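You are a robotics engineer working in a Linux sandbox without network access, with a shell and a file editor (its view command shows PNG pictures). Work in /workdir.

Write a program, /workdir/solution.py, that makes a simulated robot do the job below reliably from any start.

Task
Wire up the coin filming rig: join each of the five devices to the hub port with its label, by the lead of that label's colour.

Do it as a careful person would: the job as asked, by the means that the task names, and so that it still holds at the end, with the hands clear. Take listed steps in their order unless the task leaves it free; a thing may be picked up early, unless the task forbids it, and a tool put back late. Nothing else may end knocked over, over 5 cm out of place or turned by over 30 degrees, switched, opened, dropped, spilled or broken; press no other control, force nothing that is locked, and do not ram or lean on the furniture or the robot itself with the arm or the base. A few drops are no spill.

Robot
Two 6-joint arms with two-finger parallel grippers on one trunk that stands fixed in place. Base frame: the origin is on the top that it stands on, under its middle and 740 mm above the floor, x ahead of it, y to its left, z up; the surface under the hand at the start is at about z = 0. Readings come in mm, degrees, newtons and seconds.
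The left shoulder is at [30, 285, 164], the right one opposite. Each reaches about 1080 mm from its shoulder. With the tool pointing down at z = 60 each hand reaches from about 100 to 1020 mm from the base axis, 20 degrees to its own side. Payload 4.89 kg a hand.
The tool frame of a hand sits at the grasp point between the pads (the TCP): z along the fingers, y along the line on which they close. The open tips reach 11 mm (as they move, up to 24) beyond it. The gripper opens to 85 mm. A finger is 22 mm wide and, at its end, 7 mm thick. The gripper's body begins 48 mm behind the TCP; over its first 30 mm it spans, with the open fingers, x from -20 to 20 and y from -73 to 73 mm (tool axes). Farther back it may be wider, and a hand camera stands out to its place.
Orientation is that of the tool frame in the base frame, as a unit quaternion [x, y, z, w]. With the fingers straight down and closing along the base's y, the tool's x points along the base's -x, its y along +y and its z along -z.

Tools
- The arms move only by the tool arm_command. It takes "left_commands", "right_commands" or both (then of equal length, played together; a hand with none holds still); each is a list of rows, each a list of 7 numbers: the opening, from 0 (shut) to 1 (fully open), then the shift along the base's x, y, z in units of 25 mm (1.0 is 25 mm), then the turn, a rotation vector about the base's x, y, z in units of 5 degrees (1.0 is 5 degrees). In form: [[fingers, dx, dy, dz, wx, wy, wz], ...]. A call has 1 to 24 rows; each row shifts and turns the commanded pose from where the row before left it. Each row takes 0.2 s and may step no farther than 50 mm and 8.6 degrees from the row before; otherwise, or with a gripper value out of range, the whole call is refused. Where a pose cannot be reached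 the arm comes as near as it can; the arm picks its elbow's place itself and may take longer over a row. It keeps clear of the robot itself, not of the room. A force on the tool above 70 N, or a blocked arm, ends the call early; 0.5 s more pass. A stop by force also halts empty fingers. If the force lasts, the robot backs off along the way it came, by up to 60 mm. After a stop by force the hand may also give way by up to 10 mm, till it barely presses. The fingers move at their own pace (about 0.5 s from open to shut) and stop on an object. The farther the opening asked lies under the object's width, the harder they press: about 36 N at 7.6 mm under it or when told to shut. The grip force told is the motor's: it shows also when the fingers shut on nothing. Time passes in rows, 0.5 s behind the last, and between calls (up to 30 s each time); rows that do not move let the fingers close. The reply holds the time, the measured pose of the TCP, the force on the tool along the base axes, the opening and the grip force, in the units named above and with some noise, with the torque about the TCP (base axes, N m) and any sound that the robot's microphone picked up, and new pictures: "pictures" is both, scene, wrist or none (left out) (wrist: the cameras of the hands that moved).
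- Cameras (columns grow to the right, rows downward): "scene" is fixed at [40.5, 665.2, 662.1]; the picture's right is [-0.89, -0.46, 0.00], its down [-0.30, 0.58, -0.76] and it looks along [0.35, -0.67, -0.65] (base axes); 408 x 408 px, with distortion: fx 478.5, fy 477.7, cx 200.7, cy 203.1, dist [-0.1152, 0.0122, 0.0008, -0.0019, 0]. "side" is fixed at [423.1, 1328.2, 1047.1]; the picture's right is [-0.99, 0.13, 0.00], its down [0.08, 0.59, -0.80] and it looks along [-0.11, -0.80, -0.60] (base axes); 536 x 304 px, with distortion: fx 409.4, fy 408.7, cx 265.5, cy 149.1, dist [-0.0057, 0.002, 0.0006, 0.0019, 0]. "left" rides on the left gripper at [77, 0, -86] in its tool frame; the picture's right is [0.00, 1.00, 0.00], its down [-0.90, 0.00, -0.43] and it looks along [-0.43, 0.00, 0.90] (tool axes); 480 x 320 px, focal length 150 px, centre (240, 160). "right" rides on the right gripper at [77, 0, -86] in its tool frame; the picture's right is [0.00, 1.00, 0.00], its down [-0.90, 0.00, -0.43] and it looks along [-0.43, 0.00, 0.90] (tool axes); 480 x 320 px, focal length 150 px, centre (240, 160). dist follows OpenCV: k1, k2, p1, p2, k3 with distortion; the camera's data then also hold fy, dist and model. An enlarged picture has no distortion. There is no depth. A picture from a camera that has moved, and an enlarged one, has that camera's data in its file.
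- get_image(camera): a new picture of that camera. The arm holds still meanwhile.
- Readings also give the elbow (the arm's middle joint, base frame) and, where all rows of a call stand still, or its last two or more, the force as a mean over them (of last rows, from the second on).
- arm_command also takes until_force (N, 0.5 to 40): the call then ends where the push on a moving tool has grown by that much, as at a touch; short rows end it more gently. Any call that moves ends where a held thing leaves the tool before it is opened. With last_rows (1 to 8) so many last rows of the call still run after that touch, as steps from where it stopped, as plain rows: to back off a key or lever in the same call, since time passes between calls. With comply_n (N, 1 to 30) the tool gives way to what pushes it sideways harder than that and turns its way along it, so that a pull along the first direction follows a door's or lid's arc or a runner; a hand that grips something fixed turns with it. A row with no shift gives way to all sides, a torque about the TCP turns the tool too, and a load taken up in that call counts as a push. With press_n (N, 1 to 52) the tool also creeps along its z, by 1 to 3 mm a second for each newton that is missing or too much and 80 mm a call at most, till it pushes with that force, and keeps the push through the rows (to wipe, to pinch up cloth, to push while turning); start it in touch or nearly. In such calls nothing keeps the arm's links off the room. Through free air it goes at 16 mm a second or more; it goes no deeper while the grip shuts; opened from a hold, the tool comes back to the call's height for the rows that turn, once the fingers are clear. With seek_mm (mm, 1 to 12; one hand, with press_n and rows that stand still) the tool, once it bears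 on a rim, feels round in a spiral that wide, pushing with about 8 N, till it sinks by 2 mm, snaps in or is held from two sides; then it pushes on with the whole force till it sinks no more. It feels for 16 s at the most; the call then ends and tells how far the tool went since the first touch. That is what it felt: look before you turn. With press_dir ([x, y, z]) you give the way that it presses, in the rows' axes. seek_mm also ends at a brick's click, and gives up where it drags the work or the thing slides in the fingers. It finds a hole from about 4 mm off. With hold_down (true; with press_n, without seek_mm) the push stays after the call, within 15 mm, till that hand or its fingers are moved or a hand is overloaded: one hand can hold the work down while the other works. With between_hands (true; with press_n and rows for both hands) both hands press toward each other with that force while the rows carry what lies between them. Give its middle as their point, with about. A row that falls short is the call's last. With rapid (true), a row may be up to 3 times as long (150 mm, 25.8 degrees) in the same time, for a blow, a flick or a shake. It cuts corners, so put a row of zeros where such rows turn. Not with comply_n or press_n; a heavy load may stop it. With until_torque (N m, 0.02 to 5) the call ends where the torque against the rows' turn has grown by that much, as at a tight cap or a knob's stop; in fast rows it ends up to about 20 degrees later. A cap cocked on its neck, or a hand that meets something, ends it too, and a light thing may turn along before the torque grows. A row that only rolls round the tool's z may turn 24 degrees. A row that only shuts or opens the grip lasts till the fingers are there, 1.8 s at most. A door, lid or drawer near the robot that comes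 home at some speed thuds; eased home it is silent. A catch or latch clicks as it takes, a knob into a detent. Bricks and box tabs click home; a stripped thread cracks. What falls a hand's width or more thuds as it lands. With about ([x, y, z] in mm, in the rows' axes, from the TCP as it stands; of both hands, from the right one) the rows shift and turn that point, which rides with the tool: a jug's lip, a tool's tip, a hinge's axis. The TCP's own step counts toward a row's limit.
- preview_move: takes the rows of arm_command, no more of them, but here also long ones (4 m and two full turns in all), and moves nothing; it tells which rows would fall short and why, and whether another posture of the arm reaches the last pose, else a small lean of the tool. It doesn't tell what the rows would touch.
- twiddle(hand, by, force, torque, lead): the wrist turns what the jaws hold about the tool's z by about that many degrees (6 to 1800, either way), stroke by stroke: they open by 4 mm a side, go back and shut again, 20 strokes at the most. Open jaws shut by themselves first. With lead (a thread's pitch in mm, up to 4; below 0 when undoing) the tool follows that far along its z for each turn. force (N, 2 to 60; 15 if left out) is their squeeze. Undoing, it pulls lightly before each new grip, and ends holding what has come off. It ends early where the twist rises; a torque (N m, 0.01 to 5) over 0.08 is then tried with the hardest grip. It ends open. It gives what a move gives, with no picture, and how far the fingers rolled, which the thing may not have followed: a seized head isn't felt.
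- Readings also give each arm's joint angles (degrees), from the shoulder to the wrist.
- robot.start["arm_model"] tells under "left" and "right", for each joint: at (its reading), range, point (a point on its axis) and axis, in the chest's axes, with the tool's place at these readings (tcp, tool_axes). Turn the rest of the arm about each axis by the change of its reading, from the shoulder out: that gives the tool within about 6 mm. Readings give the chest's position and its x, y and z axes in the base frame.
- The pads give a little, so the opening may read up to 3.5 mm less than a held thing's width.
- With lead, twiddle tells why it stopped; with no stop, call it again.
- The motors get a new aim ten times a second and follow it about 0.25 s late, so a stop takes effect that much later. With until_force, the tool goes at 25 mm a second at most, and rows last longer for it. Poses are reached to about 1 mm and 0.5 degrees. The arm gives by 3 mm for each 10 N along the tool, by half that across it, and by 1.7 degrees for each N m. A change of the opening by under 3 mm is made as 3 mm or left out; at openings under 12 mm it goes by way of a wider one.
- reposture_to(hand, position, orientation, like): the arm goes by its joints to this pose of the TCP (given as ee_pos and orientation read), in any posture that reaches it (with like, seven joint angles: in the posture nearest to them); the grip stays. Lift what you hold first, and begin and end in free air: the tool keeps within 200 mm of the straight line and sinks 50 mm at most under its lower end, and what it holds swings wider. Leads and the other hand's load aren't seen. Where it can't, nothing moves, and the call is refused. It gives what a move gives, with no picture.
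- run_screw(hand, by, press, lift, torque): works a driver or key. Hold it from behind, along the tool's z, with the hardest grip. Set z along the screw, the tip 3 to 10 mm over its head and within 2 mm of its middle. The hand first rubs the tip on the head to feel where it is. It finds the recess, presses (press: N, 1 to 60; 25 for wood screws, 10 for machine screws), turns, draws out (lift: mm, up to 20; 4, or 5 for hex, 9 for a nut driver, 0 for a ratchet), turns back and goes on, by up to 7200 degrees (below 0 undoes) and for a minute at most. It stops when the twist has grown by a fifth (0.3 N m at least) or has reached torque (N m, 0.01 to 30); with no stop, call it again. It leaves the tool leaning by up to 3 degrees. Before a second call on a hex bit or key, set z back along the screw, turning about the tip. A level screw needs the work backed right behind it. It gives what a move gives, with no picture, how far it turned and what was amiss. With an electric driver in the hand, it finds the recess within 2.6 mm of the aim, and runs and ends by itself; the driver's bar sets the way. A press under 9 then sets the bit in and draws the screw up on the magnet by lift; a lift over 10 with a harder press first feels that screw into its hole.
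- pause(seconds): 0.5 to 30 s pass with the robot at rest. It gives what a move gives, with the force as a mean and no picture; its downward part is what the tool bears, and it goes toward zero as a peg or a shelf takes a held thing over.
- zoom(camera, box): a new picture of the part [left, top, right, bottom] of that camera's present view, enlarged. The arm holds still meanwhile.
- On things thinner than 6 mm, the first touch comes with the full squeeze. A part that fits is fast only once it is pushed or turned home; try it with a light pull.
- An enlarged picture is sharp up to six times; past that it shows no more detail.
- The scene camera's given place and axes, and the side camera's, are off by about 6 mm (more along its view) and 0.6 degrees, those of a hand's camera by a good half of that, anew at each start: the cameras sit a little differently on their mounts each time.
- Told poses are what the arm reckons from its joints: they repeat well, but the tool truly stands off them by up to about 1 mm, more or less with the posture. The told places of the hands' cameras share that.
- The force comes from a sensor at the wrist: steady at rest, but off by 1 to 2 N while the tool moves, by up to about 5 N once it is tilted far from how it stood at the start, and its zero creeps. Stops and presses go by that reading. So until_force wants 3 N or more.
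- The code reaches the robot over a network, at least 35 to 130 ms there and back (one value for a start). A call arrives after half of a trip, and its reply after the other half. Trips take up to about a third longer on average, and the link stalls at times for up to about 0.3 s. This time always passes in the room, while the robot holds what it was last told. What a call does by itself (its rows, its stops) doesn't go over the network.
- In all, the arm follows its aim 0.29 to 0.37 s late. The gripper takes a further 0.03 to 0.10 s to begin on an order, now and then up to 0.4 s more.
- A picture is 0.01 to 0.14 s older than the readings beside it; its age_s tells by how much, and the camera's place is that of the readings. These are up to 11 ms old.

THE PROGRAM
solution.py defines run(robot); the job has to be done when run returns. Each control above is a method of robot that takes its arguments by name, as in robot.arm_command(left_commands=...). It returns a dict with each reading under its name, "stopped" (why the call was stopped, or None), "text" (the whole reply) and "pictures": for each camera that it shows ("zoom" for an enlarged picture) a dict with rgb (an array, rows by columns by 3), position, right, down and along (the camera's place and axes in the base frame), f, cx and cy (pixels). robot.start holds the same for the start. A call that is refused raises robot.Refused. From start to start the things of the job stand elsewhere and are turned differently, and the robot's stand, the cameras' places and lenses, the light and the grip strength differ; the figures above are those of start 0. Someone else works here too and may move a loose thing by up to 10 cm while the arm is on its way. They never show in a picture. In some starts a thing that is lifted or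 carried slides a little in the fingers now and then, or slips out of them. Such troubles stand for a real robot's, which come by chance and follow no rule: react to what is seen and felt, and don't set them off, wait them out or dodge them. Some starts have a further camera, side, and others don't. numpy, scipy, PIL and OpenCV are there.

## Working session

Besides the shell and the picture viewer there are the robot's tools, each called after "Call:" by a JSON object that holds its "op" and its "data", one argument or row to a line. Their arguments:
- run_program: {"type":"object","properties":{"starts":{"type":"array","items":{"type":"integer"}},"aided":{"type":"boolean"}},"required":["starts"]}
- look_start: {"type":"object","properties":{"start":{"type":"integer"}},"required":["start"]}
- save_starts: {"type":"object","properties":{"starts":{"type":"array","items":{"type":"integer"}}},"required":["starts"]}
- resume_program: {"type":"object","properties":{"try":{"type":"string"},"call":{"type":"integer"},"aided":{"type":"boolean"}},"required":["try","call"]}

Start 0 reads:
clock: 0.0
left_ee_pos: [531.5, 178.6, 341.9]
left_orientation: [0.0, 1.0, 0.0, -0.001]
left_wrist_force: [0.0, 0.0, 0.0]
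left_moment: [0.0, 0.0, 0.0]
left_opening: 85.1
left_finger_force: 0.0
left_joint angles: [12.4, 2.8, 0.0, 87.9, 90.6, 90.0, 12.4]
left_elbow: [79.0, 409.0, 588.9]
right_ee_pos: [504.6, -245.3, 351.2]
right_orientation: [0.0, 1.0, 0.0, 0.0]
right_wrist_force: [0.0, 0.0, 0.0]
right_moment: [0.0, 0.0, 0.0]
right_opening: 85.1
right_finger_force: 0.0
right_joint angles: [5.2, -4.5, 0.0, 93.7, 89.2, 90.0, 5.2]
right_elbow: [26.3, -416.1, 588.0]
chest position: [-0.2, 0.0, 164.1]
chest axes: [[1.0, 0.0, 0.0], [0.0, 1.0, 0.0], [0.0, 0.0, 1.0]]
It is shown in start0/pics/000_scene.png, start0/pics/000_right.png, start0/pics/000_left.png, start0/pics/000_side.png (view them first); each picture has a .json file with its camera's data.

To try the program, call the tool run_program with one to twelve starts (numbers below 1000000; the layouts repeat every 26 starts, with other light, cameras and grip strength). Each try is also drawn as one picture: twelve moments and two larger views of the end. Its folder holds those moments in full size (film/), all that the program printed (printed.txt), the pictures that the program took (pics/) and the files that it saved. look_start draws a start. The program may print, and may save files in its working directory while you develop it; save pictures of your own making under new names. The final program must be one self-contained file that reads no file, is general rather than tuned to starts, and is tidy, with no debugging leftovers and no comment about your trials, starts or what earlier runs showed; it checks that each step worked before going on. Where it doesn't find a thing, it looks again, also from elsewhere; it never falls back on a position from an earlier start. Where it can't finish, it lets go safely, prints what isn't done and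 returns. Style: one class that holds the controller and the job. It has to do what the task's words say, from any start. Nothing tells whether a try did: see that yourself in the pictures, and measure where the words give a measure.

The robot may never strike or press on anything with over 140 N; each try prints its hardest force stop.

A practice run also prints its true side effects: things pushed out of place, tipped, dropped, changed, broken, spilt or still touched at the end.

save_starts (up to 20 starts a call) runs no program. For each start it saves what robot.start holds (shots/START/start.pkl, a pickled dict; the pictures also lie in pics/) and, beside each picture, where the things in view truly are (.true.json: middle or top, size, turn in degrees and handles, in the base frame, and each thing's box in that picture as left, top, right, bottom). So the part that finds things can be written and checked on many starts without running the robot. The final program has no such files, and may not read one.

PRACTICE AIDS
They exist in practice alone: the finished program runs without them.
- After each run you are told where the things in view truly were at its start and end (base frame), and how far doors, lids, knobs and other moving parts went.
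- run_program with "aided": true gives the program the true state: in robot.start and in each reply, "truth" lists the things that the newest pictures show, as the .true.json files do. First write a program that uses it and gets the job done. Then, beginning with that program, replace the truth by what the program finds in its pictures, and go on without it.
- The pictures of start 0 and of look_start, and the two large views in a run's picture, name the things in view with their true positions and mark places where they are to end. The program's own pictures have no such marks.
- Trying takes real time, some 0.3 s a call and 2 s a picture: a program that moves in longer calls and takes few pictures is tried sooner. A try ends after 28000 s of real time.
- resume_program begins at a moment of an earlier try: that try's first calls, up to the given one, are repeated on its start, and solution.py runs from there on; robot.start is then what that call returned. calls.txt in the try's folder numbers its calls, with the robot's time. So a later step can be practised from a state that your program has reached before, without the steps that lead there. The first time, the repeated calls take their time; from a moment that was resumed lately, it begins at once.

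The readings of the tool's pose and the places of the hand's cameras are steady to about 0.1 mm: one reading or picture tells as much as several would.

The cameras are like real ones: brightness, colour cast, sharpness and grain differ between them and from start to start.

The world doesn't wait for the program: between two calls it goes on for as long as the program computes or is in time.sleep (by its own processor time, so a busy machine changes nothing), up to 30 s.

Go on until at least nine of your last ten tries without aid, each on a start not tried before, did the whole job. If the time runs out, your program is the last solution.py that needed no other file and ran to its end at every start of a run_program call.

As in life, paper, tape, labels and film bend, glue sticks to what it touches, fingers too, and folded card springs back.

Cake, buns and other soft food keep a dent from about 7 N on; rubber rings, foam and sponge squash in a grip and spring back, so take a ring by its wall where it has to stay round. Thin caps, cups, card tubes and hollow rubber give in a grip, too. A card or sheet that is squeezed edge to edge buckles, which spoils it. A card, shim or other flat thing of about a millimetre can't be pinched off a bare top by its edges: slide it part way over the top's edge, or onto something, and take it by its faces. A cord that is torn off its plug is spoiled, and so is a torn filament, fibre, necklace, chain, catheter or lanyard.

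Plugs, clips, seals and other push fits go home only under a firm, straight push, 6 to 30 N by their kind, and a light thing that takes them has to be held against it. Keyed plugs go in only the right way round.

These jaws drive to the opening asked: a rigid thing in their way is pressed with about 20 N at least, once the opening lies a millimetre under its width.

```bash
cd /workdir; ls -laR . | head -60; for f in start0/pics/*.json; do echo $f; cat $f; echo; done; nproc; free -g; python3 -V; pip list 2>/dev/null
```

```text
.:
total 16
drwxr-xr-x  4 agent agent 4096 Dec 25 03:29 .
drwxr-xr-x 22 root  root  4096 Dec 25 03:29 ..
drwxr-xr-x  2 agent agent 4096 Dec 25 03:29 pics
drwxr-xr-x  3 agent agent 4096 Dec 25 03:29 start0

./pics:
total 8
drwxr-xr-x 2 agent agent 4096 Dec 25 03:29 .
drwxr-xr-x 4 agent agent 4096 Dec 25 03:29 ..

./start0:
total 12
drwxr-xr-x 3 agent agent 4096 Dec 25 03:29 .
drwxr-xr-x 4 agent agent 4096 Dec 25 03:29 ..
drwxr-xr-x 2 agent agent 4096 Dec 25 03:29 pics

./start0/pics:
total 900
drwxr-xr-x 2 agent agent   4096 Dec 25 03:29 .
drwxr-xr-x 3 agent agent   4096 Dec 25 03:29 ..
-rw-r--r-- 1 agent agent    193 Jan  1  1970 000_left.json
-rw-r--r-- 1 agent agent 218184 Jan  1  1970 000_left.png
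-rw-r--r-- 1 agent agent    193 Jan  1  1970 000_right.json
-rw-r--r-- 1 agent agent 196365 Jan  1  1970 000_right.png
-rw-r--r-- 1 agent agent    273 Jan  1  1970 000_scene.json
-rw-r--r-- 1 agent agent 261590 Jan  1  1970 000_scene.png
-rw-r--r-- 1 agent agent    272 Jan  1  1970 000_side.json
-rw-r--r-- 1 agent agent 214403 Jan  1  1970 000_side.png
start0/pics/000_left.json
{"position": [454.8, 179.3, 428.8], "right": [0.0021, 1.0, -0.0001], "down": [0.9028, -0.0018, 0.4299], "along": [0.4299, -0.001, -0.9028], "f": 150.3, "cx": 240.0, "cy": 160.0, "age_s": 0.026}
start0/pics/000_right.json
{"position": [426.9, -244.6, 437.8], "right": [0.0022, 1.0, 0.0007], "down": [0.9021, -0.0022, 0.4314], "along": [0.4314, -0.0003, -0.9021], "f": 150.3, "cx": 240.0, "cy": 160.0, "age_s": 0.03}
start0/pics/000_scene.json
{"position": [40.5, 665.2, 662.1], "right": [-0.8859, -0.4639, 0.0], "down": [-0.3022, 0.5771, -0.7587], "along": [0.352, -0.6721, -0.6514], "f": 478.5, "cx": 200.7, "cy": 203.1, "fy": 477.7, "dist": [-0.1152, 0.0122, 0.0008, -0.0019, 0], "model": "radial", "age_s": 0.074}
start0/pics/000_side.json
{"position": [423.1, 1328.2, 1047.1], "right": [-0.9912, 0.1322, 0.0], "down": [0.0788, 0.5908, -0.803], "along": [-0.1061, -0.7959, -0.596], "f": 409.4, "cx": 265.5, "cy": 149.1, "fy": 408.7, "dist": [-0.0057, 0.002, 0.0006, 0.0019, 0], "model": "radial", "age_s": 0.065}
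2
               total        used        free      shared  buff/cache   available
Mem:               3           0           3           0           0           3
Swap:              0           0           0
Python 3.13.15
```

View /workdir/start0/pics/000_scene.png

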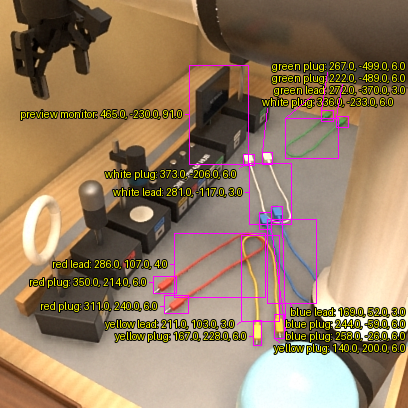

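View /workdir/start0/pics/000_right.png

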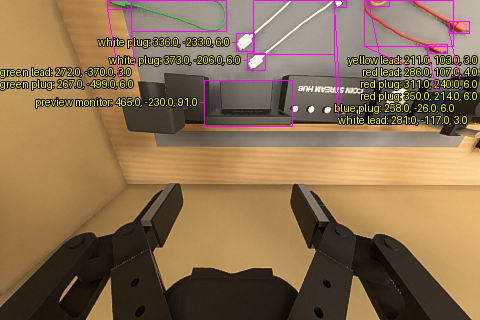

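View /workdir/start0/pics/000_left.png

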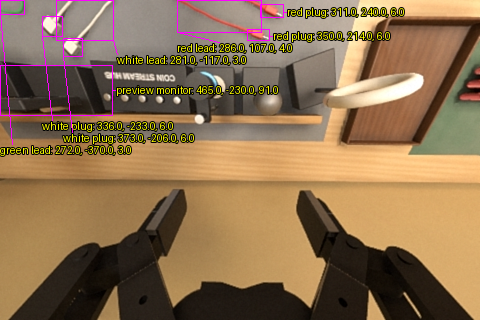

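View /workdir/start0/pics/000_side.png

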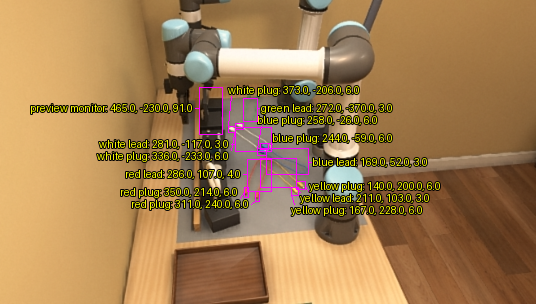

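Call:
{"op": "save_starts", "data": {
  "starts": [0,1,2,3,4,5,6,7,8,9,10,11,12]
}}

```text
shots/0: start.pkl, pics/000_scene.true.json, pics/000_right.true.json, pics/000_left.true.json, pics/000_side.true.json
shots/1: start.pkl, pics/000_scene.true.json, pics/000_right.true.json, pics/000_left.true.json, pics/000_side.true.json
shots/2: start.pkl, pics/000_scene.true.json, pics/000_right.true.json, pics/000_left.true.json, pics/000_side.true.json
shots/3: start.pkl, pics/000_scene.true.json, pics/000_right.true.json, pics/000_left.true.json, pics/000_side.true.json
shots/4: start.pkl, pics/000_scene.true.json, pics/000_right.true.json, pics/000_left.true.json, pics/000_side.true.json
shots/5: start.pkl, pics/000_scene.true.json, pics/000_right.true.json, pics/000_left.true.json, pics/000_side.true.json
shots/6: start.pkl, pics/000_scene.true.json, pics/000_right.true.json, pics/000_left.true.json, pics/000_side.true.json
shots/7: start.pkl, pics/000_scene.true.json, pics/000_right.true.json, pics/000_left.true.json, pics/000_side.true.json
shots/8: start.pkl, pics/000_scene.true.json, pics/000_right.true.json, pics/000_left.true.json, pics/000_side.true.json
shots/9: start.pkl, pics/000_scene.true.json, pics/000_right.true.json, pics/000_left.true.json, pics/000_side.true.json
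shots/10: start.pkl, pics/000_scene.true.json, pics/000_right.true.json, pics/000_left.true.json, pics/000_side.true.json
shots/11: start.pkl, pics/000_scene.true.json, pics/000_right.true.json, pics/000_left.true.json, pics/000_side.true.json
shots/12: start.pkl, pics/000_scene.true.json, pics/000_right.true.json, pics/000_left.true.json, pics/000_side.true.json
```

Call:
{"op": "look_start", "data": {
  "start": 1
}}

```text
clock: 0.0
left_ee_pos: [349.8, 695.6, 354.7]
left_orientation: [0.001, 1.0, 0.0, -0.001]
left_wrist_force: [0.0, 0.0, 0.0]
left_moment: [0.0, 0.0, 0.0]
left_opening: 85.1
left_finger_force: 0.1
left_joint angles: [-63.1, -15.6, 0.0, 102.2, 86.6, 90.1, -63.2]
left_elbow: [13.9, 314.9, 573.0]
right_ee_pos: [547.0, -124.0, 321.8]
right_orientation: [-0.001, 1.0, 0.001, 0.0]
right_wrist_force: [0.0, 0.0, 0.0]
right_moment: [0.0, 0.0, 0.0]
right_opening: 85.1
right_finger_force: 0.1
right_joint angles: [17.7, 8.4, 0.0, 84.6, 93.0, 90.0, 17.6]
right_elbow: [116.8, -394.1, 584.1]
chest position: [0.1, 0.0, 163.9]
chest axes: [[1.0, 0.0, 0.0], [0.0, 1.0, 0.0], [0.0, 0.0, 1.0]]
pictures: runs/002_start1/pics/000_scene.png, runs/002_start1/pics/000_right.png, runs/002_start1/pics/000_left.png, runs/002_start1/pics/000_side.png
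```

```bash
cd /workdir; ls -R shots/0 runs; cat shots/0/pics/000_scene.true.json; echo; python3 -c "
import pickle
d=pickle.load(open('shots/0/start.pkl','rb'))
for k,v in d.items():
    if k=='pictures':
        for c,p in v.items(): print(c,{a:(b if a!='rgb' else b.shape) for a,b in p.items()})
    else: print(k,v)
"; python3 -c "
import cv2, numpy, scipy, PIL; print(cv2.__version__, numpy.__version__, scipy.__version__, PIL.__version__)
import pkgutil; print([m.name for m in pkgutil.iter_modules() if 'site-packages' in str(m.module_finder)])"; which gcc g++ cc
```

```text
runs:
002_start1

runs/002_start1:
pics

runs/002_start1/pics:
000_left.json
000_left.png
000_right.json
000_right.png
000_scene.json
000_scene.png
000_side.json
000_side.png

shots/0:
pics
start.pkl

shots/0/pics:
000_left.json
000_left.png
000_left.true.json
000_right.json
000_right.png
000_right.true.json
000_scene.json
000_scene.png
000_scene.true.json
000_side.json
000_side.png
000_side.true.json
{"time_s": 0.0, "things": [{"name": "yellow lead", "centre": [211.0, 103.0, 3.0], "corners": [[149.0, 181.0, 6.0], [243.0, 23.0, 6.0], [271.0, 35.0, 5.0], [175.0, 209.0, 6.0]], "top_z": 6.0, "box": [241, 235, 279, 321]}, {"name": "yellow plug", "centre": [140.0, 200.0, 6.0], "size": [12.0, 12.0, 46.0], "yaw": 26.0, "tilt": 90, "foot_top_z": [0.0, 12.0], "box": [274, 314, 284, 338]}, {"name": "yellow plug", "centre": [167.0, 228.0, 6.0], "size": [12.0, 12.0, 46.0], "yaw": 22.0, "tilt": 90, "foot_top_z": [0.0, 12.0], "box": [253, 320, 261, 345]}, {"name": "red lead", "centre": [286.0, 107.0, 4.0], "corners": [[235.0, 34.0, 3.0], [271.0, 20.0, 2.0], [343.0, 192.0, 6.0], [303.0, 218.0, 6.0]], "top_z": 6.0, "box": [174, 233, 265, 297]}, {"name": "red plug", "centre": [311.0, 240.0, 6.0], "size": [12.0, 12.0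, 50.0], "yaw": -19.0, "tilt": 90, "foot_top_z": [0.0, 12.0], "box": [164, 295, 188, 313]}, {"name": "red plug", "centre": [350.0, 214.0, 6.0], "size": [12.0, 12.0, 50.0], "yaw": -16.0, "tilt": 90, "foot_top_z": [0.0, 12.0], "box": [153, 276, 176, 293]}, {"name": "blue lead", "centre": [169.0, 52.0, 3.0], "corners": [[94.0, 106.0, 2.0], [232.0, -43.0, 6.0], [245.0, -11.0, 6.0], [114.0, 126.0, 2.0]], "top_z": 6.0, "box": [267, 219, 316, 303]}, {"name": "blue plug", "centre": [244.0, -59.0, 6.0], "size": [17.0, 12.0, 45.0], "yaw": -145.0, "tilt": 90, "foot_top_z": [0.0, 12.0], "box": [271, 206, 282, 221]}, {"name": "blue plug", "centre": [258.0, -26.0, 6.0], "size": [17.0, 12.0, 45.0], "yaw": -140.0, "tilt": 90, "foot_top_z": [0.0, 12.0], "box": [259, 212, 271, 229]}, {"name": "white lead", "centre": [281.0, -117.0, 3.0], "corners": [[217.0, -54.0, 2.0], [324.0, -216.0, 6.0], [361.0, -189.0, 6.0], [245.0, -36.0, 2.0]], "top_z": 6.0, "box": [249, 163, 291, 224]}, {"name": "white plug", "centre": [336.0, -233.0, 6.0], "size": [20.0, 12.0, 45.0], "yaw": -144.0, "tilt": 90, "foot_top_z": [0.0, 12.0], "box": [262, 152, 272, 164]}, {"name": "white plug", "centre": [373.0, -206.0, 6.0], "size": [20.0, 12.0, 45.0], "yaw": -144.0, "tilt": 90, "foot_top_z": [0.0, 12.0], "box": [243, 154, 254, 165]}, {"name": "green lead", "centre": [272.0, -370.0, 3.0], "corners": [[227.0, -467.0, 6.0], [272.0, -477.0, 6.0], [309.0, -289.0, 2.0], [277.0, -280.0, 2.0]], "top_z": 6.0, "box": [285, 118, 338, 158]}, {"name": "green plug", "centre": [222.0, -489.0, 6.0], "size": [16.0, 12.0, 49.0], "yaw": 168.0, "tilt": 90, "foot_top_z": [0.0, 12.0], "box": [336, 116, 348, 127]}, {"name": "green plug", "centre": [267.0, -499.0, 6.0], "size": [16.0, 12.0, 49.0], "yaw": 168.0, "tilt": 90, "foot_top_z": [0.0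, 12.0], "box": [321, 110, 333, 121]}, {"name": "preview monitor", "centre": [465.0, -230.0, 91.0], "size": [146.0, 100.0, 181.0], "yaw": -90.0, "tilt": 0, "foot_top_z": [0.0, 181.0], "box": [189, 65, 248, 164]}]}
stopped None
text clock: 0.0
left_ee_pos: [531.5, 178.6, 341.9]
left_orientation: [0.0, 1.0, 0.0, -0.001]
left_wrist_force: [0.0, 0.0, 0.0]
left_moment: [0.0, 0.0, 0.0]
left_opening: 85.1
left_finger_force: 0.0
left_joint angles: [12.4, 2.8, 0.0, 87.9, 90.6, 90.0, 12.4]
left_elbow: [79.0, 409.0, 588.9]
right_ee_pos: [504.6, -245.3, 351.2]
right_orientation: [0.0, 1.0, 0.0, 0.0]
right_wrist_force: [0.0, 0.0, 0.0]
right_moment: [0.0, 0.0, 0.0]
right_opening: 85.1
right_finger_force: 0.0
right_joint angles: [5.2, -4.5, 0.0, 93.7, 89.2, 90.0, 5.2]
right_elbow: [26.3, -416.1, 588.0]
chest position: [-0.2, 0.0, 164.1]
chest axes: [[1.0, 0.0, 0.0], [0.0, 1.0, 0.0], [0.0, 0.0, 1.0]]
clock 0.0
left_ee_pos [531.5, 178.6, 341.9]
left_orientation [0.0, 1.0, 0.0, -0.001]
left_wrist_force [0.0, 0.0, 0.0]
left_moment [0.0, 0.0, 0.0]
left_opening 85.1
left_finger_force 0.0
left_joint angles [12.4, 2.8, 0.0, 87.9, 90.6, 90.0, 12.4]
left_elbow [79.0, 409.0, 588.9]
right_ee_pos [504.6, -245.3, 351.2]
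right_orientation [0.0, 1.0, 0.0, 0.0]
right_wrist_force [0.0, 0.0, 0.0]
right_moment [0.0, 0.0, 0.0]
right_opening 85.1
right_finger_force 0.0
right_joint angles [5.2, -4.5, 0.0, 93.7, 89.2, 90.0, 5.2]
right_elbow [26.3, -416.1, 588.0]
chest position [-0.2, 0.0, 164.1]
chest axes [[1.0, 0.0, 0.0], [0.0, 1.0, 0.0], [0.0, 0.0, 1.0]]
scene {'position': array([ 40.5, 665.2, 662.1]), 'right': array([-0.8859, -0.4639,  0.    ]), 'down': array([-0.3022,  0.5771, -0.7587]), 'along': array([ 0.352 , -0.6721, -0.6514]), 'f': 478.5, 'cx': 200.7, 'cy': 203.1, 'fy': 477.7, 'dist': array([-0.1152,  0.0122,  0.0008, -0.0019,  0.    ]), 'model': 'radial', 'age_s': 0.074, 'rgb': (408, 408, 3)}
right {'position': array([ 426.9, -244.6,  437.8]), 'right': array([2.2e-03, 1.0e+00, 7.0e-04]), 'down': array([ 0.9021, -0.0022,  0.4314]), 'along': array([ 4.314e-01, -3.000e-04, -9.021e-01]), 'f': 150.3, 'cx': 240.0, 'cy': 160.0, 'age_s': 0.03, 'rgb': (320, 480, 3)}
left {'position': array([454.8, 179.3, 428.8]), 'right': array([ 2.1e-03,  1.0e+00, -1.0e-04]), 'down': array([ 0.9028, -0.0018,  0.4299]), 'along': array([ 0.4299, -0.001 , -0.9028]), 'f': 150.3, 'cx': 240.0, 'cy': 160.0, 'age_s': 0.026, 'rgb': (320, 480, 3)}
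side {'position': array([ 423.1, 1328.2, 1047.1]), 'right': array([-0.9912,  0.1322,  0.    ]), 'down': array([ 0.0788,  0.5908, -0.803 ]), 'along': array([-0.1061, -0.7959, -0.596 ]), 'f': 409.4, 'cx': 265.5, 'cy': 149.1, 'fy': 408.7, 'dist': array([-0.0057,  0.002 ,  0.0006,  0.0019,  0.    ]), 'model': 'radial', 'age_s': 0.065, 'rgb': (304, 536, 3)}
arm_model {'left': {'at': [12.45, 2.78, 0.0, 87.87, 90.6, 89.98, 12.42], 'range': [[-170.0, 170.0], [-95.0, 112.0], [0.0, 0.0], [2.0, 164.0], [-66.0, 273.0], [-170.0, 170.0], [-175.0, 175.0]], 'point': [[60.0, 420.0, 0.0], [30.3, 285.2, 0.0], [30.3, 285.2, 0.0], [78.6, 408.7, 424.5], [461.4, 324.2, 420.1], [434.0, 200.2, 420.1], [531.6, 178.7, 320.0]], 'axis': [[0.0, 0.0, -1.0], [0.2155, 0.9765, 0.0], [0.0, 0.0, 0.0], [0.2155, 0.9765, 0.0], [-0.2155, -0.9765, 0.0], [0.9765, -0.2155, -0.0009], [0.001, 0.0002, 1.0]], 'slides': [False, False, False, False, False, False, False], 'tcp': [531.4, 178.6, 177.9], 'tool_axes': [[-1.0, 0.0005, 0.001], [0.0005, 1.0, -0.0002], [-0.001, -0.0002, -1.0]]}, 'right': {'at': [5.15, -4.54, 0.0, 93.73, 89.24, 89.98, 5.18], 'range': [[-170.0, 170.0], [-95.0, 112.0], [0.0, 0.0], [2.0, 164.0], [-66.0, 273.0], [-170.0, 170.0], [-175.0, 175.0]], 'point': [[60.0, -420.0, 0.0], [47.6, -282.6, 0.0], [47.6, -282.6, 0.0], [25.9, -416.0, 423.7], [416.2, -380.8, 429.2], [404.8, -254.3, 429.2], [504.5, -245.3, 329.3]], 'axis': [[0.0, 0.0, 1.0], [-0.0898, 0.996, 0.0], [0.0, 0.0, 0.0], [-0.0898, 0.996, 0.0], [0.0898, -0.996, 0.0], [-0.996, -0.0898, -0.0007], [0.0007, 0.0005, -1.0]], 'slides': [False, False, False, False, False, False, False], 'tcp': [504.6, -245.3, 187.3], 'tool_axes': [[-1.0, 0.0005, -0.0007], [0.0005, 1.0, 0.0005], [0.0007, 0.0005, -1.0]]}}
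4.12.0 2.3.5 1.16.1 12.3.0
['OpenGL', 'PIL', 'absl', 'etils', 'fsspec', 'glfw', 'importlib_resources', 'mujoco', 'numpy', 'scipy', 'typing_extensions', 'zipp']which: no gcc in (/usr/local/sbin:/usr/local/bin:/usr/sbin:/usr/bin:/sbin:/bin)
which: no g++ in (/usr/local/sbin:/usr/local/bin:/usr/sbin:/usr/bin:/sbin:/bin)
which: no cc in (/usr/local/sbin:/usr/local/bin:/usr/sbin:/usr/bin:/sbin:/bin)
```

Call:
{"op": "save_starts", "data": {
  "starts": [13,14,15,16,17,18,19,20,21,22,23,24,25]
}}

```text
shots/13: start.pkl, pics/000_scene.true.json, pics/000_right.true.json, pics/000_left.true.json, pics/000_side.true.json
shots/14: start.pkl, pics/000_scene.true.json, pics/000_right.true.json, pics/000_left.true.json, pics/000_side.true.json
shots/15: start.pkl, pics/000_scene.true.json, pics/000_right.true.json, pics/000_left.true.json, pics/000_side.true.json
shots/16: start.pkl, pics/000_scene.true.json, pics/000_right.true.json, pics/000_left.true.json, pics/000_side.true.json
shots/17: start.pkl, pics/000_scene.true.json, pics/000_right.true.json, pics/000_left.true.json, pics/000_side.true.json
shots/18: start.pkl, pics/000_scene.true.json, pics/000_right.true.json, pics/000_left.true.json, pics/000_side.true.json
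shots/19: start.pkl, pics/000_scene.true.json, pics/000_right.true.json, pics/000_left.true.json, pics/000_side.true.json
shots/20: start.pkl, pics/000_scene.true.json, pics/000_right.true.json, pics/000_left.true.json, pics/000_side.true.json
shots/21: start.pkl, pics/000_scene.true.json, pics/000_right.true.json, pics/000_left.true.json, pics/000_side.true.json
shots/22: start.pkl, pics/000_scene.true.json, pics/000_right.true.json, pics/000_left.true.json, pics/000_side.true.json
shots/23: start.pkl, pics/000_scene.true.json, pics/000_right.true.json, pics/000_left.true.json, pics/000_side.true.json
shots/24: start.pkl, pics/000_scene.true.json, pics/000_right.true.json, pics/000_left.true.json, pics/000_side.true.json
shots/25: start.pkl, pics/000_scene.true.json, pics/000_right.true.json, pics/000_left.true.json, pics/000_side.true.json
```

```bash
cd /workdir; mkdir -p tmp; cat > tmp/mont.py <<'E'
import cv2, numpy as np, sys
def mont(files, out, cols, scale=1.0, labels=None):
    ims=[cv2.imread(f) if isinstance(f,str) else f for f in files]
    ims=[cv2.resize(i,None,fx=scale,fy=scale,interpolation=cv2.INTER_CUBIC if scale>1 else cv2.INTER_AREA) for i in ims]
    h=max(i.shape[0] for i in ims); w=max(i.shape[1] for i in ims)
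    rows=(len(ims)+cols-1)//cols
    M=np.zeros((rows*h,cols*w,3),np.uint8)
    for k,i in enumerate(ims):
        r,c=divmod(k,cols); M[r*h:r*h+i.shape[0],c*w:c*w+i.shape[1]]=i
        if labels: cv2.putText(M,str(labels[k]),(c*w+3,r*h+14),0,0.5,(0,255,255),1)
    cv2.imwrite(out,M)
if __name__=='__main__':
    mont(sys.argv[4:],sys.argv[1],int(sys.argv[2]),float(sys.argv[3]),[f.split('/')[-1] for f in sys.argv[4:]])
E
python3 -c "
import sys; sys.path.insert(0,'tmp')
from mont import mont
mont([f'shots/{i}/pics/000_scene.png' for i in range(0,12)],'tmp/m1.png',4,1.0,list(range(12)))
mont([f'shots/{i}/pics/000_scene.png' for i in range(12,26)],'tmp/m2.png',4,1.0,list(range(12,26)))
"
```

```text
(no output)
```

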